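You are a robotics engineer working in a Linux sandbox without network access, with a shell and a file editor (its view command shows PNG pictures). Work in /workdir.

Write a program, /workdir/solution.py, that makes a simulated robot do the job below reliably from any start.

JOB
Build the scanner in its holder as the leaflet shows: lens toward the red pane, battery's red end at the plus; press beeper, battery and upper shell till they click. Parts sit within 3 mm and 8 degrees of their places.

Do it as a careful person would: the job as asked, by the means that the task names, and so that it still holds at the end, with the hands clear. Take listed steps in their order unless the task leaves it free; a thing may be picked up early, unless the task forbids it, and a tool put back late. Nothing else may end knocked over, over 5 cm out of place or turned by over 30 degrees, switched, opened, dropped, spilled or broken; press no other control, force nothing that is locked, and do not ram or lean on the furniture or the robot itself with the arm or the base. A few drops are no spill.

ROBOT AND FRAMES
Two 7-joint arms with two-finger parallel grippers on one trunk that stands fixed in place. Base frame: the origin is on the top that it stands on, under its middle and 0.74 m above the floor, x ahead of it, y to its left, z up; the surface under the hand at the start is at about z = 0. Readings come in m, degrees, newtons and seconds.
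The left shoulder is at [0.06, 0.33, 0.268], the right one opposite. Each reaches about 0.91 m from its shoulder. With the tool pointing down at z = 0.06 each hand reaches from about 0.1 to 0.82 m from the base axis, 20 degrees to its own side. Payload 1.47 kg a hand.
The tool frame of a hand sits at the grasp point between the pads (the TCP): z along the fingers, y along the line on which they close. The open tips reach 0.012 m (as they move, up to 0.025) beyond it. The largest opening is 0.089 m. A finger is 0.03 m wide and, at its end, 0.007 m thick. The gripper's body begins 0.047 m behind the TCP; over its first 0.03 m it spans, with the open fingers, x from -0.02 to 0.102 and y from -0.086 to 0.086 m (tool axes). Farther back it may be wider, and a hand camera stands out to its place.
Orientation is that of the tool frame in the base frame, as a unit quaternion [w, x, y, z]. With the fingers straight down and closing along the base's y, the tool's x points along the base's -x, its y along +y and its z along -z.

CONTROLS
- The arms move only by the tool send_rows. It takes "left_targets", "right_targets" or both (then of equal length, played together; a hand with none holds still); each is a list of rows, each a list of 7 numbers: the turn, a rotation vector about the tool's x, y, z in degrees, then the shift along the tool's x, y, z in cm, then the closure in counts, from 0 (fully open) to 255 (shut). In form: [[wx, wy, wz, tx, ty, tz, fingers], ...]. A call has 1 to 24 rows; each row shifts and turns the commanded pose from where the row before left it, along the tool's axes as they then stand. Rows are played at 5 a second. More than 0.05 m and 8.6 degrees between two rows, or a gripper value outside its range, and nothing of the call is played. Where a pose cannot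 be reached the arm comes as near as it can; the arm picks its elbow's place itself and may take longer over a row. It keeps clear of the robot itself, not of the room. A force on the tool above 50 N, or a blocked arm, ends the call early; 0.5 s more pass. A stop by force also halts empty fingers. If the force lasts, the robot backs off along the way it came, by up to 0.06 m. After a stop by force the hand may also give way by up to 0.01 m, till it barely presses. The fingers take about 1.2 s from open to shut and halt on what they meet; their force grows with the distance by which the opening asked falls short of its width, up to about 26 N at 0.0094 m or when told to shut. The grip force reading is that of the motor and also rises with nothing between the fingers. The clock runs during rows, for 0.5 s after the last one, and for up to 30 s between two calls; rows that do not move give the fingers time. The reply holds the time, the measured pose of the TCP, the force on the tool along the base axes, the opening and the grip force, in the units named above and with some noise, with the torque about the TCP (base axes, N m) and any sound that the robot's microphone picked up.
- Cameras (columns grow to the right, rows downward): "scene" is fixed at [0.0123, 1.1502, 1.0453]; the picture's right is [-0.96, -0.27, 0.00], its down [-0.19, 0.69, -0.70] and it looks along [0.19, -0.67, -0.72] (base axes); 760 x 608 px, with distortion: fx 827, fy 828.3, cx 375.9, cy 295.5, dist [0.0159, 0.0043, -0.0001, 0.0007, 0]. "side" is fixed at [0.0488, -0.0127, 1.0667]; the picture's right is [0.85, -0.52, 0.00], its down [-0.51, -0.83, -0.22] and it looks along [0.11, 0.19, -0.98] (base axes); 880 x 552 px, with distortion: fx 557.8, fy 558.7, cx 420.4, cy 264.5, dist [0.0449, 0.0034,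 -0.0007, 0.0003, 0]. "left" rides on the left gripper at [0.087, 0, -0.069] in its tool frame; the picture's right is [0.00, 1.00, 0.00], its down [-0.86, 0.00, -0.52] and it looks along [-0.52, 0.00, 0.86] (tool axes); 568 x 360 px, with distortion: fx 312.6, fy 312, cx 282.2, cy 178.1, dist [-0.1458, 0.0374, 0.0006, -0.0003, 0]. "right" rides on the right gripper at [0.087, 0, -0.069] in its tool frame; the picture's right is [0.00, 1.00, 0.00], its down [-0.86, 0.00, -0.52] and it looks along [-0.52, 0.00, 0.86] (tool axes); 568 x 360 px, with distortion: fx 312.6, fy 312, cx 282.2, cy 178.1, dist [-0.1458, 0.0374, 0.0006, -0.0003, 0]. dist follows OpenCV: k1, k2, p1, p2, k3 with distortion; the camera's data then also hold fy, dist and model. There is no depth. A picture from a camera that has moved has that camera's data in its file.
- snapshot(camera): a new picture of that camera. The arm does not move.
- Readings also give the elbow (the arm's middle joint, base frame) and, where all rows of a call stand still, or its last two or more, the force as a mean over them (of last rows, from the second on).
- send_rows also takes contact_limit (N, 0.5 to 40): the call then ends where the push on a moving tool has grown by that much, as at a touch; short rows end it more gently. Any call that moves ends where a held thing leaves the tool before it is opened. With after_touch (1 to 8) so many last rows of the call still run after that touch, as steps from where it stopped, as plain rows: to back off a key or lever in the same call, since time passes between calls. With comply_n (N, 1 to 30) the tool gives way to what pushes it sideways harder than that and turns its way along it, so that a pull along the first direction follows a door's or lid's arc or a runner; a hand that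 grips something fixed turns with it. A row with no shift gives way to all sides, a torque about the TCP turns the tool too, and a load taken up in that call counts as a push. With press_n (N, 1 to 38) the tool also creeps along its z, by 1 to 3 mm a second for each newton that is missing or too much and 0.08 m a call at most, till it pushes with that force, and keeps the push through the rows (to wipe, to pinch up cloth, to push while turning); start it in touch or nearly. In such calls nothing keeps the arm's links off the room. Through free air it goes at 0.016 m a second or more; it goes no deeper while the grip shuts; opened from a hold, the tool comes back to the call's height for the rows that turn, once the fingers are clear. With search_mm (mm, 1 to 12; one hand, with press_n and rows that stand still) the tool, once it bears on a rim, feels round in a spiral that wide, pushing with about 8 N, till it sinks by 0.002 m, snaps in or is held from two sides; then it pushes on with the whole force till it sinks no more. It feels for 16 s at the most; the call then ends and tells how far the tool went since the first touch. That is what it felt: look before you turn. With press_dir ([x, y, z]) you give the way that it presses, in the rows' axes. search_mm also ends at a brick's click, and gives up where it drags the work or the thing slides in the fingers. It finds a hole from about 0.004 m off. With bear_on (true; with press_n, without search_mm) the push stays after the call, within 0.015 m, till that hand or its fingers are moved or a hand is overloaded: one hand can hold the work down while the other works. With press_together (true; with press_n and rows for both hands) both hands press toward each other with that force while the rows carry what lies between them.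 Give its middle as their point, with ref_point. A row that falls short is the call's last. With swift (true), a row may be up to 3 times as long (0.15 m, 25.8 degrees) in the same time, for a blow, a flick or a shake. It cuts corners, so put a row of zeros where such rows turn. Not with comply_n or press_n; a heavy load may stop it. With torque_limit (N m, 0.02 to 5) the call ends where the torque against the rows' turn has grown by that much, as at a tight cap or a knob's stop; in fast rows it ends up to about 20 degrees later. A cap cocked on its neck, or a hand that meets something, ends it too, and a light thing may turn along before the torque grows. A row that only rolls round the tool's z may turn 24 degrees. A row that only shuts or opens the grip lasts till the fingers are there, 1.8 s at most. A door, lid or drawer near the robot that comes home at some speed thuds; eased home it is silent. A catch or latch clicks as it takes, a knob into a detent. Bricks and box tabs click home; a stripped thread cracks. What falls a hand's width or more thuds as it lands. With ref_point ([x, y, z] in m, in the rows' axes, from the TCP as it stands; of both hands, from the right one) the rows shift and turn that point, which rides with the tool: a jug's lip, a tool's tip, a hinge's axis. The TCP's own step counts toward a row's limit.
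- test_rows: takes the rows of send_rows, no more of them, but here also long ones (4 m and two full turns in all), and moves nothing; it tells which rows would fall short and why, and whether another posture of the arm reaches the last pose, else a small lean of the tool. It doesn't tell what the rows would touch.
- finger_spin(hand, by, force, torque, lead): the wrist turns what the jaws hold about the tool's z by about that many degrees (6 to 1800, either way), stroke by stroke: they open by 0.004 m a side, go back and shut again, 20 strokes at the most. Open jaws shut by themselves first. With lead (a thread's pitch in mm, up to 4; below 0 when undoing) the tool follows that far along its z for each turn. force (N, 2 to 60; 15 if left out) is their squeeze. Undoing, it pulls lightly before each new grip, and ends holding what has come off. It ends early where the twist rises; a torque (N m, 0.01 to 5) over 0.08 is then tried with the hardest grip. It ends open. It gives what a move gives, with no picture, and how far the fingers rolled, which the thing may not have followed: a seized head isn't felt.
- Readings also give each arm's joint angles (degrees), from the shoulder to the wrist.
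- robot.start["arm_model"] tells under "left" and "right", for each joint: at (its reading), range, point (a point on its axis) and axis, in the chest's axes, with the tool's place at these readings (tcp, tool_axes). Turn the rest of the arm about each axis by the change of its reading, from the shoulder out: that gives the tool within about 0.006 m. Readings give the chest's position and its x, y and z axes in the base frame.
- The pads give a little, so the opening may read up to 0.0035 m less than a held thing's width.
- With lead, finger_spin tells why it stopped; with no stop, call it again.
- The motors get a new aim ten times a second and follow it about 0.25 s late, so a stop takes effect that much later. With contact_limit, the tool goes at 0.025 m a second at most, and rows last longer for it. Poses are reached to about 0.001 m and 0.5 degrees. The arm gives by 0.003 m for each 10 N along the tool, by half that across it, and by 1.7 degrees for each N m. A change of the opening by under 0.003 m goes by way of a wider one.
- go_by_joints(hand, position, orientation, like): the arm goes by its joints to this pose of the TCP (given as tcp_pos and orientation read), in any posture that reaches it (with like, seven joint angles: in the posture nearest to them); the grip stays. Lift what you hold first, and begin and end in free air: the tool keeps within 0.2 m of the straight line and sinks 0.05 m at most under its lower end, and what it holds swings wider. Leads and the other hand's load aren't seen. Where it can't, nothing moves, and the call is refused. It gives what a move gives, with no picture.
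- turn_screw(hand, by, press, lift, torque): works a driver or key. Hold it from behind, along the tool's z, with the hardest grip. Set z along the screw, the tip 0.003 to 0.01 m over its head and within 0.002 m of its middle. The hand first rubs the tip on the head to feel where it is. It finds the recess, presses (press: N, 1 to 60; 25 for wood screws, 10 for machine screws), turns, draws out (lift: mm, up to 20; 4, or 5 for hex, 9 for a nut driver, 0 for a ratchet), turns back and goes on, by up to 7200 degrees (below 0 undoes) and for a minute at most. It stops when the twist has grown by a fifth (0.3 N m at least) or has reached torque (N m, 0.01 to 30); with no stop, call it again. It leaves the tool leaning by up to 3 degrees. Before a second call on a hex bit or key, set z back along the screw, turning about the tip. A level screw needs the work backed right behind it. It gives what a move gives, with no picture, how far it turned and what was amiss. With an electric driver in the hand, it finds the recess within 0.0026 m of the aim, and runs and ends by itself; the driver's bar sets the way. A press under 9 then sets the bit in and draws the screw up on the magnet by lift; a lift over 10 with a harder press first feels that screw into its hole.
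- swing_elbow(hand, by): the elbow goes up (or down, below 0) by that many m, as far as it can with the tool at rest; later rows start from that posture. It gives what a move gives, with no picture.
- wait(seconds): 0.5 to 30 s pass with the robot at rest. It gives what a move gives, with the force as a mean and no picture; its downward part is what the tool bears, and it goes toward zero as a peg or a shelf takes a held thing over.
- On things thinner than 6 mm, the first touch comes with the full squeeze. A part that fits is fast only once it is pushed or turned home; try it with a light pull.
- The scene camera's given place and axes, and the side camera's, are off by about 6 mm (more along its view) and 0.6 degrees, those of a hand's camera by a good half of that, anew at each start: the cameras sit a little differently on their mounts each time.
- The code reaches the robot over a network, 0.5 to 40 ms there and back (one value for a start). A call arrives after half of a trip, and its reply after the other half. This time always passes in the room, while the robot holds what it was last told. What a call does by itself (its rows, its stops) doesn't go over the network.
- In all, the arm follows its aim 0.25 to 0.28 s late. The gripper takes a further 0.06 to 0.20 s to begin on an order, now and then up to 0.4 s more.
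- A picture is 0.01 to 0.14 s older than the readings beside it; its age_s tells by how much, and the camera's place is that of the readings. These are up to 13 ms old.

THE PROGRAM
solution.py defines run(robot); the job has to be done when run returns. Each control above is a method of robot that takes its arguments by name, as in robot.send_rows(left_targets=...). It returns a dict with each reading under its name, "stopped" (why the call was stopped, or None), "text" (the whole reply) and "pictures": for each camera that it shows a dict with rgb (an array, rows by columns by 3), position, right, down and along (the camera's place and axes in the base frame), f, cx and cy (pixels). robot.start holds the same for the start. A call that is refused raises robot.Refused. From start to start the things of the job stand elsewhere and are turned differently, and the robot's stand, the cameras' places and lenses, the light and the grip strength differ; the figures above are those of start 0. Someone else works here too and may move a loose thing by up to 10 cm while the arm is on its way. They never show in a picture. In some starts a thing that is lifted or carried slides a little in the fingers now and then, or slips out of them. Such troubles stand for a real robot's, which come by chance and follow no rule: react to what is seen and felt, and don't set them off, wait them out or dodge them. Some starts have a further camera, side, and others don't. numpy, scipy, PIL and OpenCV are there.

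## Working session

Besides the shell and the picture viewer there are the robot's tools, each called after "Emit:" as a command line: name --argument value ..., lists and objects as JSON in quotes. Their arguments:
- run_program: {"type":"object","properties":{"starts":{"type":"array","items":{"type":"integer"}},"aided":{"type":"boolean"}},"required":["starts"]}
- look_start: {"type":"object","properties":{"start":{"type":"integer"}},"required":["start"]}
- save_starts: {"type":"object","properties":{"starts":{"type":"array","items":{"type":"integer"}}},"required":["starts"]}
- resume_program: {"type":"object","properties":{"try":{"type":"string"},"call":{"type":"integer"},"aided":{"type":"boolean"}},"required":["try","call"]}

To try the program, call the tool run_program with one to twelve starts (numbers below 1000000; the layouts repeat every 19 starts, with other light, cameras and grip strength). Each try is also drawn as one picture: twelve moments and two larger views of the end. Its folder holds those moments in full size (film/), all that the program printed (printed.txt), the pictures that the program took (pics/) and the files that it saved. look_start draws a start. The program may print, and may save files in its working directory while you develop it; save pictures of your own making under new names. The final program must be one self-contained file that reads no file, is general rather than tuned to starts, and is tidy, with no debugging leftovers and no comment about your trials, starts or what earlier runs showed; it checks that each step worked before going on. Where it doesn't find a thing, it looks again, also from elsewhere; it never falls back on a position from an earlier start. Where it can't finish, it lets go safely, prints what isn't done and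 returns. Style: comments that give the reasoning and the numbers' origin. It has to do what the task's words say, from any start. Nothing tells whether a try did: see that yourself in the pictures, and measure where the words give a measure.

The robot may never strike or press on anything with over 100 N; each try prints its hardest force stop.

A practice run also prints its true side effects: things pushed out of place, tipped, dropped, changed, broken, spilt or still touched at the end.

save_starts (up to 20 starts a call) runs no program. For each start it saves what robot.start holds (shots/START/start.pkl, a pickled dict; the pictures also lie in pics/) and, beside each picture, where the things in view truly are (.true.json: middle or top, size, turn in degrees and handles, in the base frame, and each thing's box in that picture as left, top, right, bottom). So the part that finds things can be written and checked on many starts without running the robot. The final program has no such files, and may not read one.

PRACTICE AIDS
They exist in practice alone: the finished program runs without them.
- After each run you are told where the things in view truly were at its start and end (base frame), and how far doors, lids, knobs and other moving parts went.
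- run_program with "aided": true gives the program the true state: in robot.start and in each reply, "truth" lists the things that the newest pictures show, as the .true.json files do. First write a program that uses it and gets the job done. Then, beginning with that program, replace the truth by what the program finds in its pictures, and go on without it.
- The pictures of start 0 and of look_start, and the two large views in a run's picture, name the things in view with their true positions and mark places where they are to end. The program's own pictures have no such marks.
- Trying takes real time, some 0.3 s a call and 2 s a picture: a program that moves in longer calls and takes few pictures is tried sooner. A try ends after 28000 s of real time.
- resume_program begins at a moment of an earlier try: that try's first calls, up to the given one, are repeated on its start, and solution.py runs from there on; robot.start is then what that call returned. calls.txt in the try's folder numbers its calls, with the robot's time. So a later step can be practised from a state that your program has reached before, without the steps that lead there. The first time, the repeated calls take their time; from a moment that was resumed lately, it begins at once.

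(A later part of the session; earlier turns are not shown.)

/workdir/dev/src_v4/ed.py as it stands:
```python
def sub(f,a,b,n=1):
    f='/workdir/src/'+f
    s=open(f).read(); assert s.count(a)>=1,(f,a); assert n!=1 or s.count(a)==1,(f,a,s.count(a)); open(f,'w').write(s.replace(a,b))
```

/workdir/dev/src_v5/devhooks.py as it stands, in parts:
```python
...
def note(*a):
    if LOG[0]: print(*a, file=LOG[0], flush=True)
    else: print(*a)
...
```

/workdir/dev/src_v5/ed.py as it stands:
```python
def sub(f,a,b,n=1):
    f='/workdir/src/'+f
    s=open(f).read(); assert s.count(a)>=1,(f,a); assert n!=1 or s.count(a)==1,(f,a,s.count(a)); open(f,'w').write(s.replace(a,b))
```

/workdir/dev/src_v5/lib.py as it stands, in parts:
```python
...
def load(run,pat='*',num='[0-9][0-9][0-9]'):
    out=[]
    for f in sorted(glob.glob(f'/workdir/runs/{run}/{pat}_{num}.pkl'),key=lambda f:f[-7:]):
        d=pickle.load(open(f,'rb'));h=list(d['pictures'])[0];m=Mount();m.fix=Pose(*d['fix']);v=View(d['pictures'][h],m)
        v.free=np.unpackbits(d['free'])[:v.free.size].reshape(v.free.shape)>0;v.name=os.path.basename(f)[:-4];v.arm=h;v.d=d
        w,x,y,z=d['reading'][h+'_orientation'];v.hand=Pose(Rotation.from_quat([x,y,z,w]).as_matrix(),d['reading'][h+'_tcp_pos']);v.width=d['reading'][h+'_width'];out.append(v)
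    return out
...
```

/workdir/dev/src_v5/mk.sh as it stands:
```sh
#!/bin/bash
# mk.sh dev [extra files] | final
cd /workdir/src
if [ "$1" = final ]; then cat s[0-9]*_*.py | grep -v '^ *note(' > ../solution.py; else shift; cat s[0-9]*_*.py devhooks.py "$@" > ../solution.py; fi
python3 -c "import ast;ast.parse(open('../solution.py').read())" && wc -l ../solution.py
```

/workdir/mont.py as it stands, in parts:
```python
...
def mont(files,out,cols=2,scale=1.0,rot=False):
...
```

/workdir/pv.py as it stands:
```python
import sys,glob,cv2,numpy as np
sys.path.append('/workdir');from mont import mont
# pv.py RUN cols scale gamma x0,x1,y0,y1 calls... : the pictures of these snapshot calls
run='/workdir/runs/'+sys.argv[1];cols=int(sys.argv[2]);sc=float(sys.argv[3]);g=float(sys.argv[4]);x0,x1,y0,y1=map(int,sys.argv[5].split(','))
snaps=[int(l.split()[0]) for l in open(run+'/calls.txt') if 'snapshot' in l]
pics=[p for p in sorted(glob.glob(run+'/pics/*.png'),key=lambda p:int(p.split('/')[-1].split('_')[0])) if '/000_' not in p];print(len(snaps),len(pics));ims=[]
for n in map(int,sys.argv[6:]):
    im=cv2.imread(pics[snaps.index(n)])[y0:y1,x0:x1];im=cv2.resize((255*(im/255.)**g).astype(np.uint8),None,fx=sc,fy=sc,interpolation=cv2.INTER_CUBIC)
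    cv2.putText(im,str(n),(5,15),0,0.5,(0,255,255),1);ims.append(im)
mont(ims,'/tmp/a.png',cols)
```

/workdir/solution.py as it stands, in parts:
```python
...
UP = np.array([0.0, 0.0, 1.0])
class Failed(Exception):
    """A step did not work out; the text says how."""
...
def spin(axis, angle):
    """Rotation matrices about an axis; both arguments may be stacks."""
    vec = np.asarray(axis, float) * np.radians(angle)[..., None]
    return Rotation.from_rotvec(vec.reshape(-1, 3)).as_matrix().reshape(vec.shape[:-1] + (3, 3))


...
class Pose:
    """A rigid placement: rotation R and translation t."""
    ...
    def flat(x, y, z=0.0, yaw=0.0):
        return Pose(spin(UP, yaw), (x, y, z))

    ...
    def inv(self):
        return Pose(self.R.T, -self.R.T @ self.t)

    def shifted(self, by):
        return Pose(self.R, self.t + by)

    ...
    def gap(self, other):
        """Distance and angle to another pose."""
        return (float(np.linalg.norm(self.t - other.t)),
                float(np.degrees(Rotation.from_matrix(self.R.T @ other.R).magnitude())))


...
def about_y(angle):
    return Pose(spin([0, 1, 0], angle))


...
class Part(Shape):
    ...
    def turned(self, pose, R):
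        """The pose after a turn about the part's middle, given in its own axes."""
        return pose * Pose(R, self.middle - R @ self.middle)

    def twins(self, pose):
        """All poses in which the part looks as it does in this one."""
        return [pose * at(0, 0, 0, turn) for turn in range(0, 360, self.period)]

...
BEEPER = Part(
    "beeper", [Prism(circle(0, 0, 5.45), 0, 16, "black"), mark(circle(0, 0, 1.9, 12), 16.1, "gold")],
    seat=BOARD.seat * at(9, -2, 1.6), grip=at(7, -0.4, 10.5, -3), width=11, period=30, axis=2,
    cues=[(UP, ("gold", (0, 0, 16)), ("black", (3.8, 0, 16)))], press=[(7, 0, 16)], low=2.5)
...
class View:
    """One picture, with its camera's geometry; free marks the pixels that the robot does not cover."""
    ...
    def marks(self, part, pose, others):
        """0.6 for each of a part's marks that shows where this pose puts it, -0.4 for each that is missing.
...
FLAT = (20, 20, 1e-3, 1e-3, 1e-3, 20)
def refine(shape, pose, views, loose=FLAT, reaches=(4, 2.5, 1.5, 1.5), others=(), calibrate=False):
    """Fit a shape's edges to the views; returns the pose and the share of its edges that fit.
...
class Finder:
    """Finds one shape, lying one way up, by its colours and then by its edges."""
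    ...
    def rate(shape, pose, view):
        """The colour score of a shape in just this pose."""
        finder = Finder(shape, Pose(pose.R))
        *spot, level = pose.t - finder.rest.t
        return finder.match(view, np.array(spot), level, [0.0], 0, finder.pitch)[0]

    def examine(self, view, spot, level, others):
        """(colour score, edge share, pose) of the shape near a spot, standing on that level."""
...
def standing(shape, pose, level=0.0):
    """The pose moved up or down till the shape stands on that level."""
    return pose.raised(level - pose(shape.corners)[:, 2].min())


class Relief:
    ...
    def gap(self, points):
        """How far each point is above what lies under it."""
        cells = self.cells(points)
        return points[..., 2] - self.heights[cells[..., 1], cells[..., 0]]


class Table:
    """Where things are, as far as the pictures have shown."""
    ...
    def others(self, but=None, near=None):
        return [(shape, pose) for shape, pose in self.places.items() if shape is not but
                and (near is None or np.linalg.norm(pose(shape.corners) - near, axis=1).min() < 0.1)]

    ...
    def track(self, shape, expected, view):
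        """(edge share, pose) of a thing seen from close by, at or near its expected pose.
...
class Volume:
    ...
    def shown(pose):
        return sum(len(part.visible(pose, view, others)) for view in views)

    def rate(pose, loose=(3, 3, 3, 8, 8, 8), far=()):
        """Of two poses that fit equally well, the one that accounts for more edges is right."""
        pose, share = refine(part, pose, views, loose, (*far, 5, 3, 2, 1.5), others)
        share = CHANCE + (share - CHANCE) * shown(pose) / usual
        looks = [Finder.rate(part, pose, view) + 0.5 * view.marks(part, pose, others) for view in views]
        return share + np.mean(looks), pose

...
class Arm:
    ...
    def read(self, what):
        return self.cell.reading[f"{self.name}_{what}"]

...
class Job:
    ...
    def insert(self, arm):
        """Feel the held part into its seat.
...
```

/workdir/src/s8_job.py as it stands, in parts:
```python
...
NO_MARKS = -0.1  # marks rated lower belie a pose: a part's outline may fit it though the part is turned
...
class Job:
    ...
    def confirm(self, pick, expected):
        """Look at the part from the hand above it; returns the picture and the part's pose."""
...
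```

```bash
cd /workdir; cat > /tmp/t.py <<'E'
import sys,glob,json,cv2,numpy as np,types
sys.path.insert(0,'/workdir'); from solution import *
run='/workdir/runs/051_start100'
snaps=[int(l.split()[0]) for l in open(run+'/calls.txt') if 'snapshot' in l]
pics=[p for p in sorted(glob.glob(run+'/pics/*.png'),key=lambda p:int(p.split('/')[-1].split('_')[0])) if '/000_' not in p]
def view(n):
    p=pics[snaps.index(n)]; d=json.load(open(p[:-4]+'.json')); d['rgb']=cv2.imread(p)[...,::-1].copy()
    return View(d,types.SimpleNamespace(fix=Pose()))
T=Table()
for n in (271,275,279,283,287,291,332,336,353,357):
    v=view(n)
    for yaw in (-35,145):
        e=standing(BEEPER,Pose.flat(0,0,0,yaw)*about_y(90)); e=e.shifted(np.r_[np.array([.342,-.307])-e(BEEPER.middle)[:2],0])
        f=Finder(BEEPER,Pose(e.R))
        pose,share=refine(BEEPER,e,[v],FLAT,(6,4,2.5,1.5),[])
        *spot,level=pose.t-spin(UP,(pose*f.rest.inv()).yaw)@f.rest.t
        sc=Finder.rate(BEEPER,pose,v); sc2,sh2,p2=f.examine(v,np.array(spot),level,[])
        print(n,yaw,'keep %.2f/%.2f other %.2f/%.2f'%(sc,share,sc2,sh2),'turn %.0f'%pose.gap(p2)[1],'mid %.1f'%(1000*np.linalg.norm(pose(BEEPER.middle)-p2(BEEPER.middle))),'marks %.2f %.2f'%(v.marks(BEEPER,pose,[]),v.marks(BEEPER,p2,[])),'FLIP' if T.track(BEEPER,e,v)[1].gap(e)[1]>90 else '')
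E
python3 /tmp/t.py; python3 pv.py 051_start100 4 6 0.5 250,315,140,200 261 263 265 267; cp /tmp/a.png /tmp/b1.png; grep -n "def marks" -A22 solution.py; grep -n "NO_MARKS =" -B1 solution.py
```

```text
271 -35 keep 0.69/0.83 other 0.75/0.84 turn 180 mid 0.3 marks 0.00 0.00 FLIP
271 145 keep 0.75/0.84 other 0.75/0.84 turn 0 mid 0.0 marks 0.00 0.00 
275 -35 keep 0.23/0.28 other 0.62/0.57 turn 23 mid 9.5 marks 0.00 0.00 
275 145 keep 0.24/0.30 other 0.62/0.57 turn 164 mid 6.3 marks -0.03 0.00 FLIP
279 -35 keep 0.69/0.82 other 0.75/0.81 turn 180 mid 0.0 marks 0.00 0.00 FLIP
279 145 keep 0.75/0.82 other 0.75/0.81 turn 0 mid 0.2 marks 0.00 0.00 
283 -35 keep 0.75/0.74 other 0.75/0.74 turn 0 mid 0.0 marks 0.00 0.00 
283 145 keep 0.69/0.76 other 0.75/0.74 turn 180 mid 0.0 marks 0.00 0.00 FLIP
287 -35 keep 0.68/0.83 other 0.75/0.84 turn 180 mid 0.2 marks 0.00 0.00 FLIP
287 145 keep 0.75/0.84 other 0.75/0.84 turn 0 mid 0.0 marks 0.00 0.00 
291 -35 keep 0.75/0.74 other 0.75/0.74 turn 0 mid 0.0 marks 0.00 0.00 
291 145 keep 0.70/0.75 other 0.76/0.74 turn 180 mid 0.0 marks 0.00 0.00 FLIP
332 -35 keep 0.74/0.70 other 0.74/0.70 turn 0 mid 0.0 marks 0.00 0.00 
332 145 keep 0.69/0.73 other 0.75/0.70 turn 180 mid 0.0 marks 0.00 0.00 
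336 -35 keep 0.75/0.63 other 0.75/0.63 turn 0 mid 0.0 marks 0.00 0.00 
336 145 keep 0.66/0.64 other 0.75/0.66 turn 180 mid 1.8 marks -0.18 0.00 FLIP
353 -35 keep 0.70/0.71 other 0.70/0.71 turn 0 mid 0.0 marks 0.00 0.00 
353 145 keep 0.64/0.73 other 0.70/0.71 turn 180 mid 0.0 marks 0.00 0.00 FLIP
357 -35 keep 0.75/0.61 other 0.75/0.63 turn 1 mid 1.4 marks 0.00 0.00 
357 145 keep 0.67/0.63 other 0.75/0.63 turn 180 mid 1.5 marks -0.19 0.00 FLIP
100 100
568:    def marks(self, part, pose, others):
569-        """0.6 for each of a part's marks that shows where this pose puts it, -0.4 for each that is missing.
570-
571-        A mark is taken against the ground beside it, since mirroring faces may have any brightness.
572-        """
573-        self.measure_mat()
574-        total = 0.0
575-        for normal, *patches in part.cues:
576-            points = pose(np.array([point for _, point in patches]) * MM)
577-            facing = pose.R @ normal @ unit(self.pose.t - points[0])
578-            if facing > 0.2 and self.shows(points).all() and not self.is_hidden(points, others).any():
579-                seen = np.subtract(*cv2.remap(self.hues, np.float32([self.project(points)]), None, cv2.INTER_LINEAR)[0])
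580-                step = np.subtract(*(np.atleast_2d(COLOURS[colour])[0, :3] for colour, _ in patches))
581-                weighed = step * (1, 1, 0.12)  # brightness varies three times as much as hue
582-                total += min(2 * facing, 1) * (np.clip(2 * seen @ weighed / (step @ weighed), 0, 1) - 0.4)
583-        return total
584-
585-    def edge_lines(self, points, along):
586-        """Where edge points fall in the picture, and the unit normals of their edges there."""
587-        uv = self.project(points)
588-        tangent = unit(self.project(points + 0.2 * MM * along) - uv)
589-        return uv, np.c_[-tangent[:, 1], tangent[:, 0]]
590-
1675-SURVEY = ((0.32, 0.47, 0.31, 0), (0.48, 0.42, 0.32, 15), (0.46, 0.15, 0.34, 30), (0.33, 0.08, 0.31, 0))
1676:NO_MARKS = -0.1  # marks rated lower belie a pose: a part's outline may fit it though the part is turned
```

View /tmp/b1.png

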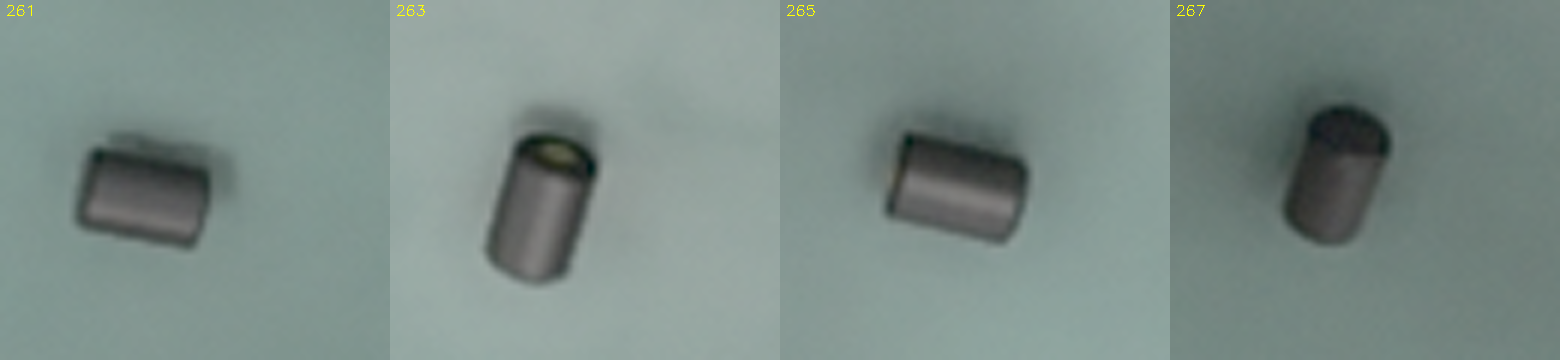

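```bash
cd /workdir/src; grep -n "self.table.track" -B3 -A10 s8_job.py | cut -c1-170; grep -n "stopped on its way" -B14 ../solution.py; cat /workdir/runs/051_start83/calls.txt | awk '{printf "%s:%s:%s ", $1,$2,substr($4,1,4)}' | cut -c1-100; grep -v "snapshot$\|send_rows$\|go_by_joints$\|test_rows$\|wait$" /workdir/runs/051_start83/calls.txt | head; grep -n "period=" ../solution.py | cut -c1-150
```

```text
200-            expected = min(part.twins(self.places[part]), key=lambda twin: twin.gap(expected)[1])
201-        if view.shows(expected(part.points)).sum() < 30:
202-            return view, expected  # a hand that leans back looks past it
203:        share, pose = self.table.track(part, expected, view)
204-        marks = view.marks(part, pose, self.table.others(part, pose.t))
205-        note(f"   confirm {share:.2f} {marks:.2f} {versus(part, pose)}")
206-        # Marks make up for the faint edges of a mirroring part. Their lack in this one view does not
207-        # overrule a search, which has seen them from all sides.
208-        if share + 0.2 * max(marks, 0) < FITS or (marks < NO_MARKS and part not in self.table.lost):
209-            self.give_up_on(part, expected.t, Moved)
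210-        pose = min(part.twins(pose), key=lambda twin: twin.gap(expected)[1])
211-        if part is BEEPER and pose.tilt < 45:
212-            pose = Pose(expected.R, pose.t)  # it is round, so any heading will do
213-        self.places[part] = pose
1335-        if np.linalg.norm(way - np.linspace(way[0], way[-1], 9), axis=1).max() > 0.15:
1336-            self.go_by_joints((self.q + q) / 2)
1337-            return self.go_by_joints(q, pose)
1338-        pose = pose or Pose(*self.kin.forward(q)[::-1])
1339-        x, y, z, w = Rotation.from_matrix(pose.R).as_quat()
1340-        try:
1341-            self.call("go_by_joints", hand=self.name, position=pose.t.tolist(), orientation=[w, x, y, z],
1342-                      like=q.tolist())
1343-        except self.cell.robot.Refused:
1344-            # Rows can trace the same way; only the elbow is then left to the robot.
1345-            for p, R in zip(*self.kin.forward(np.linspace(self.q, q, int(abs(q - self.q).max() / 25) + 2)[1:-1])):
1346-                self.move(Pose(R, p), step=0.04, settle=0)
1347-            self.move(pose, step=0.04)
1348-        if self.pose.gap(pose)[0] > 0.01:
1349:            raise Blocked(f"the {self.name} arm was stopped on its way")
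--
1406-    def rows_through(self, poses, step):
1407-        return [row for a, b in zip([self.pose, *poses], poses) for row in self.rows_to(a, b, step, 18)]
1408-
1409-    def move(self, target, step=0.025, settle=1, by=(), short_by=0.01):
1410-        """A straight move in free air, or one by way of some near poses; settle adds still rows so
1411-        that the arm has arrived on return."""
1412-        for _ in range(3):
1413-            stopped = self.send(self.rows_through([*by, target], step) + [STILL] * settle)
1414-            # A move away from something that was pressed first takes the strain off the arm, and it
1415-            # can count as losing that thing, which ends the call.
1416-            if self.pose.gap(target)[0] < 4 * MM or (stopped and "left the tool" not in stopped):
1417-                break
1418-            by = ()
1419-        if self.pose.gap(target)[0] > short_by:
1420:            raise Blocked(f"the {self.name} arm was stopped on its way")
1:1.6:send 2:2.8:send 3:5.0:go_b 4:7.4:go_b 5:9.8:go_b 6:11.7:go_b 7:13.1:go_b 8:13.1:snap 9:14.4:go
234:    def __init__(self, name, prisms, seat, grip, width, period=360, axis=None, cues=(), in_rack=None,
330:    seat=HEAD * at(-57.5, 52.27, FLOOR, 90), grip=at(0, 4, 15, 90), width=30, period=180,
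334:    seat=HEAD * at(0.15, 70.1, FLOOR), grip=at(0, 0, 15, 90), width=14, period=180, in_rack=at(-24.6, 0, RACK_TOP))
346:    seat=BOARD.seat * at(9, -2, 1.6), grip=at(7, -0.4, 10.5, -3), width=11, period=30, axis=2,
352:    seat=at(20, 12.56, FLOOR), grip=at(0, 3, 14, 90), width=9, period=180, low=3.5,
372:    seat=at(20.08, -82.2, FLOOR), grip=at(0, -4, 15, 90), width=24, period=180, in_rack=at(-24.6, 45, RACK_TOP),
```

```bash
cd /workdir/src; cat > /tmp/e.py <<'E'
from ed import sub
f='s8_job.py'
sub(f,'''        marks = view.marks(part, pose, self.table.others(part, pose.t))
        note(f"   confirm''','''        others = self.table.others(part, pose.t)
        # A toppled part may have the same outline end for end, and from above its ends are hardly seen.
        # So it takes a mark in plain sight to reverse what the slanting views of the search have shown.
        if pose.tilt > 45 and (part.cues or part.period < 360) and view.marks(part, pose, others) < -NO_MARKS:
            reverse = part.turned(pose, spin(pose.R[2], 180))
            pose = min(part.twins(pose) + part.twins(reverse), key=lambda guess: guess.gap(expected)[1])
        marks = view.marks(part, pose, others)
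        note(f"   confirm''')
E
python3 - < /tmp/e.py && ./mk.sh final && python3 /workdir/lint.py; awk 'length>120' ../solution.py | wc -l
cat > /tmp/t2.py <<'E'
exec(open('/tmp/t.py').read().split('T=Table()')[0])
from collections import namedtuple
for n in (271,275,279,283,291,336,357):
    v=view(n)
    for yaw in (-35,145):
        e=standing(BEEPER,Pose.flat(0,0,0,yaw)*about_y(90)); e=e.shifted(np.r_[np.array([.342,-.307])-e(BEEPER.middle)[:2],0])
        T=Table(); T.lost[BEEPER]=e.t
        job=types.SimpleNamespace(table=T,places=T.places,racked=set(),give_up_on=lambda *a:(_ for _ in ()).throw(Failed('lost')))
        pick=types.SimpleNamespace(grip=types.SimpleNamespace(part=BEEPER),arm=types.SimpleNamespace(look=lambda:v),pose=e)
        try: r=Job.confirm(job,pick,e)[1]; s='ok'
        except Moved: r=T.places[BEEPER]; s='Moved'
        print(n,yaw,s,'%.1f mm %.0f deg'%(1000*r.gap(e)[0],r.gap(e)[1]))
E
python3 /tmp/t2.py; cd /workdir; python3 - <<'E'
L=[l.split() for l in open('/workdir/runs/051_start83/calls.txt')]
print(' '.join(f"{l[0]}:{l[1]}:{l[3][:4]}" for l in L if True)[:0])
prev=0
for l in L:
    t=float(l[1])
    if t-prev>5 and l[3]!='snapshot': print(l, round(t-prev,1))
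    prev=t
E
```

```text
2224 ../solution.py
0
271 -35 ok 1.9 mm 1 deg
271 145 ok 2.1 mm 1 deg
275 -35 Moved 8.3 mm 1 deg
275 145 Moved 8.4 mm 0 deg
279 -35 ok 1.8 mm 1 deg
279 145 ok 2.0 mm 1 deg
283 -35 ok 6.0 mm 1 deg
283 145 ok 5.8 mm 1 deg
291 -35 ok 5.5 mm 1 deg
291 145 ok 5.3 mm 1 deg
336 -35 ok 4.9 mm 1 deg
336 145 ok 6.1 mm 1 deg
357 -35 ok 5.3 mm 1 deg
357 145 ok 6.3 mm 0 deg

['29', '38.4', 's', 'go_by_joints'] 5.6
['53', '85.0', 's', 'go_by_joints'] 18.2
['75', '115.3', 's', 'go_by_joints'] 5.5
['191', '272.0', 's', 'go_by_joints'] 6.0
['229', '339.9', 's', 'go_by_joints'] 18.1
['248', '368.8', 's', 'go_by_joints'] 5.2
['281', '414.9', 's', 'go_by_joints'] 6.8
['311', '455.7', 's', 'go_by_joints'] 5.3
['342', '499.4', 's', 'go_by_joints'] 5.2
['400', '579.8', 's', 'send_rows'] 7.8
['412', '600.5', 's', 'go_by_joints'] 6.2
['432', '624.9', 's', 'send_rows'] 5.3
['433', '630.2', 's', 'send_rows'] 5.3
['434', '635.6', 's', 'send_rows'] 5.4
```

Emit:
run_program --starts '[119,86,87,88,89,90]'

```text
start 119: the program ran to its end; ended at 639 s after 444 calls; force stops 0; side effects: none; picture: runs/052_start119/film.png
truly, at the start (base frame, m): lower scanner shell middle [0.205, 0.199, 0.011], turned 103.0 degrees; red scanner pane middle [0.099, -0.126, 0.02], turned -76.0 degrees; green lamp lens middle [0.143, -0.115, 0.02], turned -76.0 degrees; charging contact plate middle [0.187, -0.104, 0.02], turned -76.0 degrees; scan engine middle [0.31, -0.295, 0.011], turned 101.0 degrees; green circuit board middle [0.158, -0.289, 0.009], turned -174.0 degrees; white trigger switch middle [0.441, -0.24, 0.011], turned -131.0 degrees; orange trigger middle [0.222, -0.377, 0.011], turned -16.0 degrees; black beeper middle [0.289, -0.261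, 0.008], turned -3.0 degrees; blue battery middle [0.156, -0.167, 0.017], turned -76.0 degrees; upper scanner shell middle [0.313, 0.383, 0.009], turned -70.0 degrees; leaflet middle [0.552, -0.002, 0.133], turned -87.0 degrees
truly, at the end (base frame, m): lower scanner shell middle [0.256, 0.05, 0.023], turned -90.0 degrees; green lamp lens middle [0.324, 0.031, 0.029], turned -105.0 degrees; charging contact plate middle [0.173, 0.03, 0.029], turned -90.0 degrees; scan engine middle [0.316, 0.074, 0.028], turned -105.0 degrees; green circuit board middle [0.305, 0.033, 0.03], turned -105.0 degrees; white trigger switch middle [0.268, 0.03, 0.028], turned -91.0 degrees; orange trigger middle [0.269, 0.049, 0.028], turned -90.0 degrees; black beeper middle [0.301, 0.025, 0.03], turned 39.0 degrees; blue battery middle [0.219, 0.03, 0.029], turned -91.0 degrees; upper scanner shell middle [0.256, 0.05, 0.038], turned -90.0 degrees
The scanner is built.

start 86: the program ran to its end; ended at 689 s after 473 calls; force stops 0; side effects: none; picture: runs/052_start86/film.png
truly, at the start (base frame, m): lower scanner shell middle [0.251, 0.294, 0.011], turned -95.0 degrees; red scanner pane middle [0.234, -0.173, 0.02], turned -73.0 degrees; green lamp lens middle [0.277, -0.16, 0.02], turned -73.0 degrees; charging contact plate middle [0.32, -0.147, 0.02], turned -73.0 degrees; scan engine middle [0.348, -0.069, 0.011], turned -176.0 degrees; green circuit board middle [0.054, -0.249, 0.009], turned 17.0 degrees; white trigger switch middle [0.403, -0.142, 0.011], turned 96.0 degrees; orange trigger middle [0.233, -0.064, 0.011], turned 44.0 degrees; black beeper middle [0.339, -0.331, 0.008], turned -127.0 degrees; blue battery middle [0.293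, -0.211, 0.017], turned -73.0 degrees; upper scanner shell middle [0.283, 0.485, 0.009], turned -111.0 degrees; leaflet middle [0.535, 0.089, 0.133], turned -90.0 degrees; small parts rack middle [0.284, -0.184, 0.008], turned -73.0 degrees
truly, at the end (base frame, m): lower scanner shell middle [0.256, 0.05, 0.023], turned -90.0 degrees; red scanner pane middle [0.322, 0.093, 0.029], turned 165.0 degrees; green lamp lens middle [0.324, 0.032, 0.029], turned 75.0 degrees; charging contact plate middle [0.173, 0.029, 0.029], turned -90.0 degrees; scan engine middle [0.316, 0.074, 0.028], turned -105.0 degrees; green circuit board middle [0.305, 0.033, 0.03], turned -104.0 degrees; white trigger switch middle [0.269, 0.03, 0.028], turned 90.0 degrees; orange trigger middle [0.269, 0.049, 0.028], turned -90.0 degrees; black beeper middle [0.301, 0.025, 0.03], turned 75.0 degrees; blue battery middle [0.219, 0.03, 0.029], turned -90.0 degrees; upper scanner shell middle [0.256, 0.05, 0.038], turned -90.0 degrees; small parts rack middle [0.284, -0.184, 0.008], turned -73.0 degrees
Trying again: the right arm cannot reach down there.
The scanner is built.

start 87: the program ran to its end; ended at 641 s after 440 calls; force stops 0; side effects: none; picture: runs/052_start87/film.png
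truly, at the start (base frame, m): lower scanner shell middle [0.181, 0.174, 0.011], turned -168.0 degrees; red scanner pane middle [0.184, -0.145, 0.02], turned -87.0 degrees; green lamp lens middle [0.229, -0.143, 0.02], turned -87.0 degrees; charging contact plate middle [0.274, -0.141, 0.02], turned -87.0 degrees; scan engine middle [0.084, -0.003, 0.011], turned -144.0 degrees; green circuit board middle [0.27, -0.294, 0.009], turned 98.0 degrees; white trigger switch middle [0.231, -0.373, 0.011], turned -38.0 degrees; orange trigger middle [0.055, -0.117, 0.011], turned 52.0 degrees; black beeper middle [0.088, -0.042, 0.008], turned 164.0 degrees; blue battery middle [0.232, -0.197, 0.017], turned -87.0 degrees; upper scanner shell middle [0.308, 0.417, 0.009], turned -76.0 degrees; leaflet middle [0.511, -0.056, 0.133], turned -100.0 degrees; small parts rack middle [0.23, -0.168, 0.008], turned -87.0 degrees
truly, at the end (base frame, m): lower scanner shell middle [0.256, 0.0, 0.023], turned -90.0 degrees; red scanner pane middle [0.321, 0.042, 0.029], turned 165.0 degrees; green lamp lens middle [0.324, -0.019, 0.029], turned 75.0 degrees; charging contact plate middle [0.173, -0.02, 0.029], turned -90.0 degrees; scan engine middle [0.316, 0.024, 0.028], turned -106.0 degrees; green circuit board middle [0.305, -0.018, 0.03], turned -105.0 degrees; white trigger switch middle [0.268, -0.021, 0.028], turned -90.0 degrees; orange trigger middle [0.269, -0.001, 0.028], turned -90.0 degrees; black beeper middle [0.301, -0.026, 0.03], turned 53.0 degrees; blue battery middle [0.219, -0.021, 0.029], turned -90.0 degrees; upper scanner shell middle [0.256, 0.0, 0.038], turned -90.0 degrees; small parts rack middle [0.23, -0.168, 0.008], turned -87.0 degrees
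The scanner is built.

start 88: the program ran to its end; ended at 731 s after 473 calls; force stops 0; side effects: none; picture: runs/052_start88/film.png
truly, at the start (base frame, m): lower scanner shell middle [0.33, 0.281, 0.011], turned -81.0 degrees; red scanner pane middle [0.274, -0.075, 0.02], turned -100.0 degrees; green lamp lens middle [0.319, -0.082, 0.02], turned -100.0 degrees; charging contact plate middle [0.363, -0.09, 0.02], turned -100.0 degrees; scan engine middle [0.113, -0.005, 0.011], turned 52.0 degrees; green circuit board middle [0.284, -0.382, 0.009], turned 162.0 degrees; white trigger switch middle [0.147, -0.107, 0.011], turned 51.0 degrees; orange trigger middle [0.025, -0.238, 0.011], turned -158.0 degrees; black beeper middle [0.167, -0.197, 0.008], turned 90.0 degrees; blue battery middle [0.31, -0.135, 0.017], turned -100.0 degrees; upper scanner shell middle [0.346, 0.486, 0.009], turned -107.0 degrees; small parts rack middle [0.314, -0.107, 0.008], turned -100.0 degrees; leaflet middle [0.601, 0.062, 0.133], turned -89.0 degrees
truly, at the end (base frame, m): lower scanner shell middle [0.306, 0.05, 0.023], turned -90.0 degrees; red scanner pane middle [0.371, 0.092, 0.029], turned 165.0 degrees; green lamp lens middle [0.374, 0.031, 0.029], turned -105.0 degrees; charging contact plate middle [0.223, 0.03, 0.029], turned -90.0 degrees; scan engine middle [0.367, 0.074, 0.028], turned -105.0 degrees; green circuit board middle [0.356, 0.033, 0.03], turned -105.0 degrees; white trigger switch middle [0.319, 0.03, 0.028], turned -90.0 degrees; orange trigger middle [0.319, 0.049, 0.028], turned -90.0 degrees; black beeper middle [0.352, 0.024, 0.03], turned 138.0 degrees; blue battery middle [0.269, 0.03, 0.03], turned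 -90.0 degrees; upper scanner shell middle [0.306, 0.05, 0.038], turned -90.0 degrees
The scanner is built.

start 89: the program ran to its end; ended at 662 s after 450 calls; force stops 0; side effects: none; picture: runs/052_start89/film.png
truly, at the start (base frame, m): lower scanner shell middle [0.188, 0.181, 0.011], turned 121.0 degrees; red scanner pane middle [0.139, -0.036, 0.02], turned -113.0 degrees; green lamp lens middle [0.181, -0.054, 0.02], turned -113.0 degrees; charging contact plate middle [0.222, -0.071, 0.02], turned -113.0 degrees; scan engine middle [0.249, -0.306, 0.011], turned 176.0 degrees; green circuit board middle [0.365, -0.125, 0.009], turned 166.0 degrees; white trigger switch middle [0.44, -0.025, 0.011], turned -166.0 degrees; orange trigger middle [0.347, -0.181, 0.011], turned -29.0 degrees; black beeper middle [0.321, -0.309, 0.008], turned 19.0 degrees; blue battery middle [0.16, -0.103, 0.017], turned -113.0 degrees; upper scanner shell middle [0.215, 0.401, 0.009], turned -100.0 degrees; leaflet middle [0.571, 0.067, 0.133], turned -88.0 degrees; small parts rack middle [0.171, -0.077, 0.008], turned -113.0 degrees
truly, at the end (base frame, m): lower scanner shell middle [0.306, 0.05, 0.023], turned -90.0 degrees; red scanner pane middle [0.371, 0.093, 0.029], turned -15.0 degrees; green lamp lens middle [0.374, 0.032, 0.029], turned 75.0 degrees; charging contact plate middle [0.223, 0.03, 0.029], turned 90.0 degrees; scan engine middle [0.366, 0.074, 0.028], turned -105.0 degrees; green circuit board middle [0.355, 0.033, 0.03], turned -105.0 degrees; white trigger switch middle [0.318, 0.03, 0.028], turned 89.0 degrees; orange trigger middle [0.318, 0.05, 0.028], turned -90.0 degrees; black beeper middle [0.35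, 0.025, 0.03], turned -127.0 degrees; blue battery middle [0.269, 0.03, 0.029], turned -90.0 degrees; upper scanner shell middle [0.306, 0.05, 0.038], turned -90.0 degrees
The scanner is built.

start 90: the program ran to its end; ended at 706 s after 472 calls; force stops 0; side effects: none; picture: runs/052_start90/film.png
truly, at the start (base frame, m): lower scanner shell middle [0.28, 0.234, 0.011], turned -98.0 degrees; red scanner pane middle [0.34, -0.172, 0.02], turned -69.0 degrees; green lamp lens middle [0.382, -0.156, 0.02], turned -69.0 degrees; charging contact plate middle [0.424, -0.139, 0.02], turned -69.0 degrees; scan engine middle [0.234, -0.079, 0.011], turned -102.0 degrees; green circuit board middle [0.095, -0.087, 0.009], turned 79.0 degrees; white trigger switch middle [0.271, -0.403, 0.011], turned -18.0 degrees; orange trigger middle [0.466, 0.042, 0.011], turned 111.0 degrees; black beeper middle [0.168, -0.251, 0.008], turned -27.0 degrees; blue battery middle [0.402, -0.206, 0.017], turned -69.0 degrees; upper scanner shell middle [0.323, 0.413, 0.009], turned 79.0 degrees; leaflet middle [0.608, 0.075, 0.133], turned -92.0 degrees; small parts rack middle [0.391, -0.179, 0.008], turned -69.0 degrees
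truly, at the end (base frame, m): lower scanner shell middle [0.306, 0.05, 0.023], turned -90.0 degrees; red scanner pane middle [0.371, 0.093, 0.029], turned -15.0 degrees; green lamp lens middle [0.374, 0.032, 0.029], turned 75.0 degrees; charging contact plate middle [0.223, 0.03, 0.029], turned -90.0 degrees; scan engine middle [0.365, 0.074, 0.028], turned -105.0 degrees; green circuit board middle [0.355, 0.033, 0.03], turned -105.0 degrees; white trigger switch middle [0.318, 0.03, 0.028], turned -90.0 degrees; orange trigger middle [0.318, 0.05, 0.028], turned -90.0 degrees; black beeper middle [0.351, 0.024, 0.03], turned 56.0 degrees; blue battery middle [0.268, 0.03, 0.029], turned 90.0 degrees; upper scanner shell middle [0.306, 0.05, 0.038], turned -90.0 degrees; small parts rack middle [0.391, -0.179, 0.008], turned -68.0 degrees
Trying again: the battery slipped out of the fingers.
The scanner is built.
```

```bash
cp /workdir/solution.py /workdir/dev/final_052.py; cp -r /workdir/src /workdir/dev/src_v6
```

```text
(no output)
```

```bash
cd /workdir; cat > /tmp/pre.py <<'E'
# the three inspection views before the lid (last run of three go/snap pairs before the final one), and a final view
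import sys,glob,cv2,numpy as np
sys.path.append('/workdir');from mont import mont
ims=[]
for r in sys.argv[1:]:
    run='/workdir/runs/'+r
    snaps=[int(l.split()[0]) for l in open(run+'/calls.txt') if 'snapshot' in l]
    pics=[p for p in sorted(glob.glob(run+'/pics/*.png'),key=lambda p:int(p.split('/')[-1].split('_')[0])) if '/000_' not in p]
    tr=[i for i in range(len(snaps)-2) if snaps[i+2]-snaps[i]<=5 and i+2<len(snaps)-3]
    def blue(i):
        im=cv2.imread(pics[i]).astype(int); return ((im[...,0]-im[...,2]>70)&(im[...,0]-im[...,1]>25)).sum()
    tr=[i for i in tr if blue(i)>400 and blue(i+1)>400 and blue(i+2)>400]
    i=tr[-1]
    for k in (i,i+2,len(snaps)-2):
        im=cv2.imread(pics[k])[0:320,70:500]; im=cv2.resize((255*(im/255.)**0.7).astype(np.uint8),None,fx=1.2,fy=1.2,interpolation=cv2.INTER_CUBIC)
        cv2.putText(im,r[4:]+' '+str(snaps[k]),(5,15),0,0.5,(0,255,255),1); ims.append(im)
mont(ims,'/tmp/a.png',3)
E
python3 /tmp/pre.py 052_start90 052_start119
```

```text
(no output)
```

View /tmp/a.png

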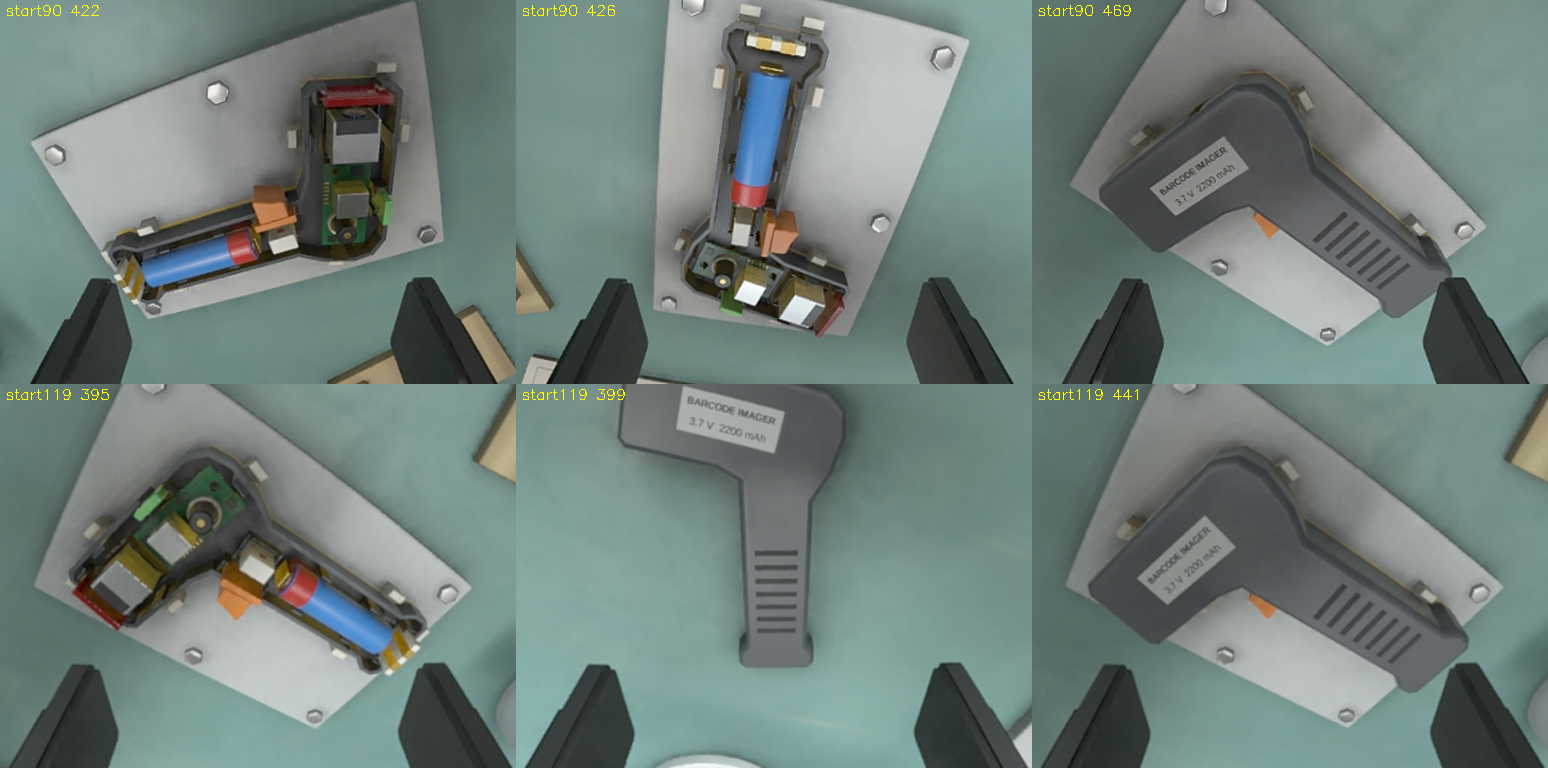

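Emit:
run_program --starts '[91,92,93,94,95,96]'

```text
start 91: the program ran to its end; ended at 704 s after 472 calls; force stops 0; side effects: none; picture: runs/053_start91/film.png
truly, at the start (base frame, m): lower scanner shell middle [0.28, 0.109, 0.011], turned 81.0 degrees; red scanner pane middle [0.228, -0.204, 0.02], turned -84.0 degrees; green lamp lens middle [0.273, -0.199, 0.02], turned -84.0 degrees; charging contact plate middle [0.318, -0.194, 0.02], turned -84.0 degrees; scan engine middle [0.453, -0.429, 0.011], turned 24.0 degrees; green circuit board middle [0.128, -0.147, 0.009], turned -27.0 degrees; white trigger switch middle [0.19, -0.415, 0.011], turned -37.0 degrees; orange trigger middle [0.335, -0.401, 0.011], turned -158.0 degrees; black beeper middle [0.431, -0.206, 0.008], turned -126.0 degrees; blue battery middle [0.279, -0.252, 0.017], turned -84.0 degrees; upper scanner shell middle [0.393, 0.403, 0.009], turned -52.0 degrees; leaflet middle [0.596, -0.052, 0.133], turned -93.0 degrees; small parts rack middle [0.276, -0.224, 0.008], turned -84.0 degrees
truly, at the end (base frame, m): lower scanner shell middle [0.306, -0.05, 0.023], turned -90.0 degrees; red scanner pane middle [0.372, -0.008, 0.029], turned -16.0 degrees; green lamp lens middle [0.374, -0.069, 0.029], turned -105.0 degrees; charging contact plate middle [0.223, -0.07, 0.029], turned 90.0 degrees; scan engine middle [0.367, -0.027, 0.028], turned -105.0 degrees; green circuit board middle [0.355, -0.068, 0.03], turned -105.0 degrees; orange trigger middle [0.319, -0.051, 0.028], turned -90.0 degrees; black beeper middle [0.351, -0.076, 0.03], turned -54.0 degrees; blue battery middle [0.269, -0.07, 0.029], turned -90.0 degrees; upper scanner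 shell middle [0.306, -0.05, 0.038], turned -90.0 degrees; small parts rack middle [0.276, -0.224, 0.008], turned -84.0 degrees
The scanner is built.

start 92: the program ran to its end; ended at 634 s after 429 calls; force stops 0; side effects: none; picture: runs/053_start92/film.png
truly, at the start (base frame, m): lower scanner shell middle [0.326, 0.467, 0.011], turned -62.0 degrees; red scanner pane middle [0.154, 0.125, 0.02], turned -87.0 degrees; green lamp lens middle [0.199, 0.128, 0.02], turned -87.0 degrees; charging contact plate middle [0.244, 0.13, 0.02], turned -87.0 degrees; scan engine middle [0.368, 0.002, 0.011], turned -10.0 degrees; green circuit board middle [0.254, -0.045, 0.009], turned 52.0 degrees; white trigger switch middle [0.395, 0.128, 0.011], turned 78.0 degrees; orange trigger middle [0.472, 0.346, 0.011], turned -179.0 degrees; black beeper middle [0.156, -0.151, 0.008], turned 69.0 degrees; blue battery middle [0.202, 0.074, 0.017], turned -87.0 degrees; upper scanner shell middle [0.108, 0.617, 0.009], turned -74.0 degrees; leaflet middle [0.613, 0.234, 0.133], turned -90.0 degrees; small parts rack middle [0.201, 0.103, 0.008], turned -87.0 degrees
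truly, at the end (base frame, m): lower scanner shell middle [0.306, 0.25, 0.023], turned -90.0 degrees; red scanner pane middle [0.371, 0.292, 0.029], turned -15.0 degrees; green lamp lens middle [0.374, 0.231, 0.029], turned -105.0 degrees; charging contact plate middle [0.223, 0.229, 0.029], turned 90.0 degrees; scan engine middle [0.366, 0.273, 0.028], turned -105.0 degrees; green circuit board middle [0.355, 0.232, 0.03], turned -105.0 degrees; white trigger switch middle [0.319, 0.229, 0.028], turned -90.0 degrees; orange trigger middle [0.319, 0.249, 0.028], turned -90.0 degrees; black beeper middle [0.351, 0.224, 0.03], turned -64.0 degrees; blue battery middle [0.269, 0.23, 0.029], turned -90.0 degrees; upper scanner shell middle [0.306, 0.25, 0.038], turned -90.0 degrees
The scanner is built.

start 93: the program ran to its end; ended at 772 s after 505 calls; force stops 0; side effects: none; picture: runs/053_start93/film.png
truly, at the start (base frame, m): lower scanner shell middle [0.191, 0.226, 0.011], turned -88.0 degrees; red scanner pane middle [0.213, -0.172, 0.02], turned -81.0 degrees; green lamp lens middle [0.257, -0.165, 0.02], turned -81.0 degrees; charging contact plate middle [0.302, -0.158, 0.02], turned -81.0 degrees; scan engine middle [0.315, -0.086, 0.011], turned -55.0 degrees; green circuit board middle [0.116, -0.18, 0.009], turned -43.0 degrees; white trigger switch middle [0.376, -0.127, 0.011], turned -55.0 degrees; orange trigger middle [0.21, -0.303, 0.011], turned 123.0 degrees; black beeper middle [0.173, -0.054, 0.008], turned -42.0 degrees; blue battery middle [0.266, -0.218, 0.017], turned -81.0 degrees; upper scanner shell middle [0.299, 0.455, 0.009], turned -80.0 degrees; leaflet middle [0.554, 0.051, 0.133], turned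 -97.0 degrees; small parts rack middle [0.261, -0.189, 0.008], turned -81.0 degrees
truly, at the end (base frame, m): lower scanner shell middle [0.306, 0.05, 0.023], turned -90.0 degrees; red scanner pane middle [0.371, 0.093, 0.029], turned -15.0 degrees; green lamp lens middle [0.374, 0.032, 0.029], turned 75.0 degrees; charging contact plate middle [0.223, 0.031, 0.029], turned -90.0 degrees; scan engine middle [0.366, 0.074, 0.028], turned -105.0 degrees; green circuit board middle [0.355, 0.033, 0.03], turned -105.0 degrees; white trigger switch middle [0.318, 0.03, 0.028], turned 90.0 degrees; orange trigger middle [0.318, 0.05, 0.028], turned -90.0 degrees; black beeper middle [0.351, 0.025, 0.03], turned 102.0 degrees; blue battery middle [0.268, 0.03, 0.029], turned -90.0 degrees; upper scanner shell middle [0.306, 0.05, 0.038], turned -90.0 degrees; small parts rack middle [0.261, -0.189, 0.008], turned -81.0 degrees
Trying again: the lower shell slipped out of the fingers.
The scanner is built.

start 94: the program ran to its end; ended at 662 s after 445 calls; force stops 0; side effects: none; picture: runs/053_start94/film.png
truly, at the start (base frame, m): lower scanner shell middle [0.382, 0.413, 0.011], turned 79.0 degrees; red scanner pane middle [0.232, 0.085, 0.02], turned -80.0 degrees; green lamp lens middle [0.277, 0.092, 0.02], turned -80.0 degrees; charging contact plate middle [0.321, 0.1, 0.02], turned -80.0 degrees; scan engine middle [0.466, 0.163, 0.011], turned -7.0 degrees; green circuit board middle [0.457, -0.122, 0.009], turned -160.0 degrees; white trigger switch middle [0.369, -0.064, 0.011], turned -59.0 degrees; orange trigger middle [0.221, 0.363, 0.011], turned -116.0 degrees; black beeper middle [0.067, 0.114, 0.008],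 turned -129.0 degrees; blue battery middle [0.286, 0.04, 0.017], turned -80.0 degrees; upper scanner shell middle [0.171, 0.529, 0.009], turned -157.0 degrees; small parts rack middle [0.281, 0.068, 0.008], turned -80.0 degrees; leaflet middle [0.613, 0.257, 0.133], turned -91.0 degrees
truly, at the end (base frame, m): lower scanner shell middle [0.306, 0.25, 0.023], turned -90.0 degrees; red scanner pane middle [0.371, 0.292, 0.029], turned -15.0 degrees; green lamp lens middle [0.374, 0.232, 0.029], turned 75.0 degrees; charging contact plate middle [0.223, 0.23, 0.029], turned -90.0 degrees; scan engine middle [0.366, 0.275, 0.028], turned -105.0 degrees; green circuit board middle [0.355, 0.233, 0.03], turned -105.0 degrees; white trigger switch middle [0.318, 0.23, 0.028], turned -90.0 degrees; orange trigger middle [0.318, 0.25, 0.028], turned -90.0 degrees; black beeper middle [0.351, 0.225, 0.03], turned 111.0 degrees; blue battery middle [0.269, 0.23, 0.029], turned -90.0 degrees; upper scanner shell middle [0.306, 0.25, 0.038], turned -90.0 degrees
The scanner is built.

start 95: the program ran to its end; ended at 584 s after 409 calls; force stops 0; side effects: none; picture: runs/053_start95/film.png
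truly, at the start (base frame, m): lower scanner shell middle [0.179, 0.474, 0.011], turned -6.0 degrees; red scanner pane middle [0.254, 0.106, 0.02], turned -85.0 degrees; green lamp lens middle [0.299, 0.11, 0.02], turned -85.0 degrees; charging contact plate middle [0.344, 0.114, 0.02], turned -85.0 degrees; scan engine middle [0.403, -0.186, 0.011], turned -64.0 degrees; green circuit board middle [0.33, -0.046, 0.009], turned 67.0 degrees; white trigger switch middle [0.188, -0.071, 0.011], turned -83.0 degrees; orange trigger middle [0.409, -0.081, 0.011], turned 68.0 degrees; black beeper middle [0.513, -0.032, 0.008], turned -32.0 degrees; blue battery middle [0.304, 0.057, 0.017], turned -85.0 degrees; upper scanner shell middle [0.437, 0.561, 0.009], turned -122.0 degrees; leaflet middle [0.559, 0.218, 0.133], turned -85.0 degrees; small parts rack middle [0.301, 0.085, 0.008], turned -85.0 degrees
truly, at the end (base frame, m): lower scanner shell middle [0.306, 0.25, 0.023], turned -90.0 degrees; red scanner pane middle [0.371, 0.292, 0.029], turned 165.0 degrees; green lamp lens middle [0.374, 0.231, 0.029], turned 75.0 degrees; charging contact plate middle [0.224, 0.23, 0.029], turned -89.0 degrees; scan engine middle [0.366, 0.274, 0.028], turned -105.0 degrees; green circuit board middle [0.355, 0.233, 0.03], turned -104.0 degrees; white trigger switch middle [0.318, 0.23, 0.028], turned 90.0 degrees; orange trigger middle [0.318, 0.25, 0.028], turned -89.0 degrees; black beeper middle [0.351, 0.224, 0.03], turned -42.0 degrees; blue battery middle [0.269, 0.23, 0.03], turned -90.0 degrees; upper scanner shell middle [0.306, 0.25, 0.038], turned -90.0 degrees
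The scanner is built.

start 96: the program ran to its end; ended at 654 s after 433 calls; force stops 0; side effects: none; picture: runs/053_start96/film.png
truly, at the start (base frame, m): lower scanner shell middle [0.195, 0.182, 0.011], turned -99.0 degrees; red scanner pane middle [0.228, -0.128, 0.02], turned -106.0 degrees; green lamp lens middle [0.272, -0.14, 0.02], turned -106.0 degrees; charging contact plate middle [0.315, -0.153, 0.02], turned -106.0 degrees; scan engine middle [0.153, -0.252, 0.011], turned 157.0 degrees; green circuit board middle [0.327, -0.055, 0.009], turned 161.0 degrees; white trigger switch middle [0.335, -0.279, 0.011], turned 9.0 degrees; orange trigger middle [0.226, -0.285, 0.011], turned -145.0 degrees; black beeper middle [0.175, 0.047, 0.008], turned 37.0 degrees; blue battery middle [0.257, -0.192, 0.017], turned -106.0 degrees; upper scanner shell middle [0.292, 0.48, 0.009], turned -151.0 degrees; leaflet middle [0.563, 0.023, 0.133], turned -77.0 degrees; small parts rack middle [0.265, -0.164, 0.008], turned -106.0 degrees
truly, at the end (base frame, m): lower scanner shell middle [0.306, 0.05, 0.023], turned -90.0 degrees; red scanner pane middle [0.371, 0.093, 0.029], turned -15.0 degrees; green lamp lens middle [0.374, 0.032, 0.029], turned -104.0 degrees; charging contact plate middle [0.223, 0.029, 0.029], turned 91.0 degrees; scan engine middle [0.366, 0.075, 0.028], turned -105.0 degrees; green circuit board middle [0.355, 0.033, 0.03], turned -104.0 degrees; white trigger switch middle [0.318, 0.03, 0.028], turned -90.0 degrees; orange trigger middle [0.318, 0.05, 0.028], turned -90.0 degrees; black beeper middle [0.351, 0.025, 0.03], turned -178.0 degrees; blue battery middle [0.269, 0.03, 0.029], turned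 -89.0 degrees; upper scanner shell middle [0.306, 0.05, 0.038], turned -90.0 degrees; small parts rack middle [0.264, -0.165, 0.008], turned -106.0 degrees
The scanner is built.
```

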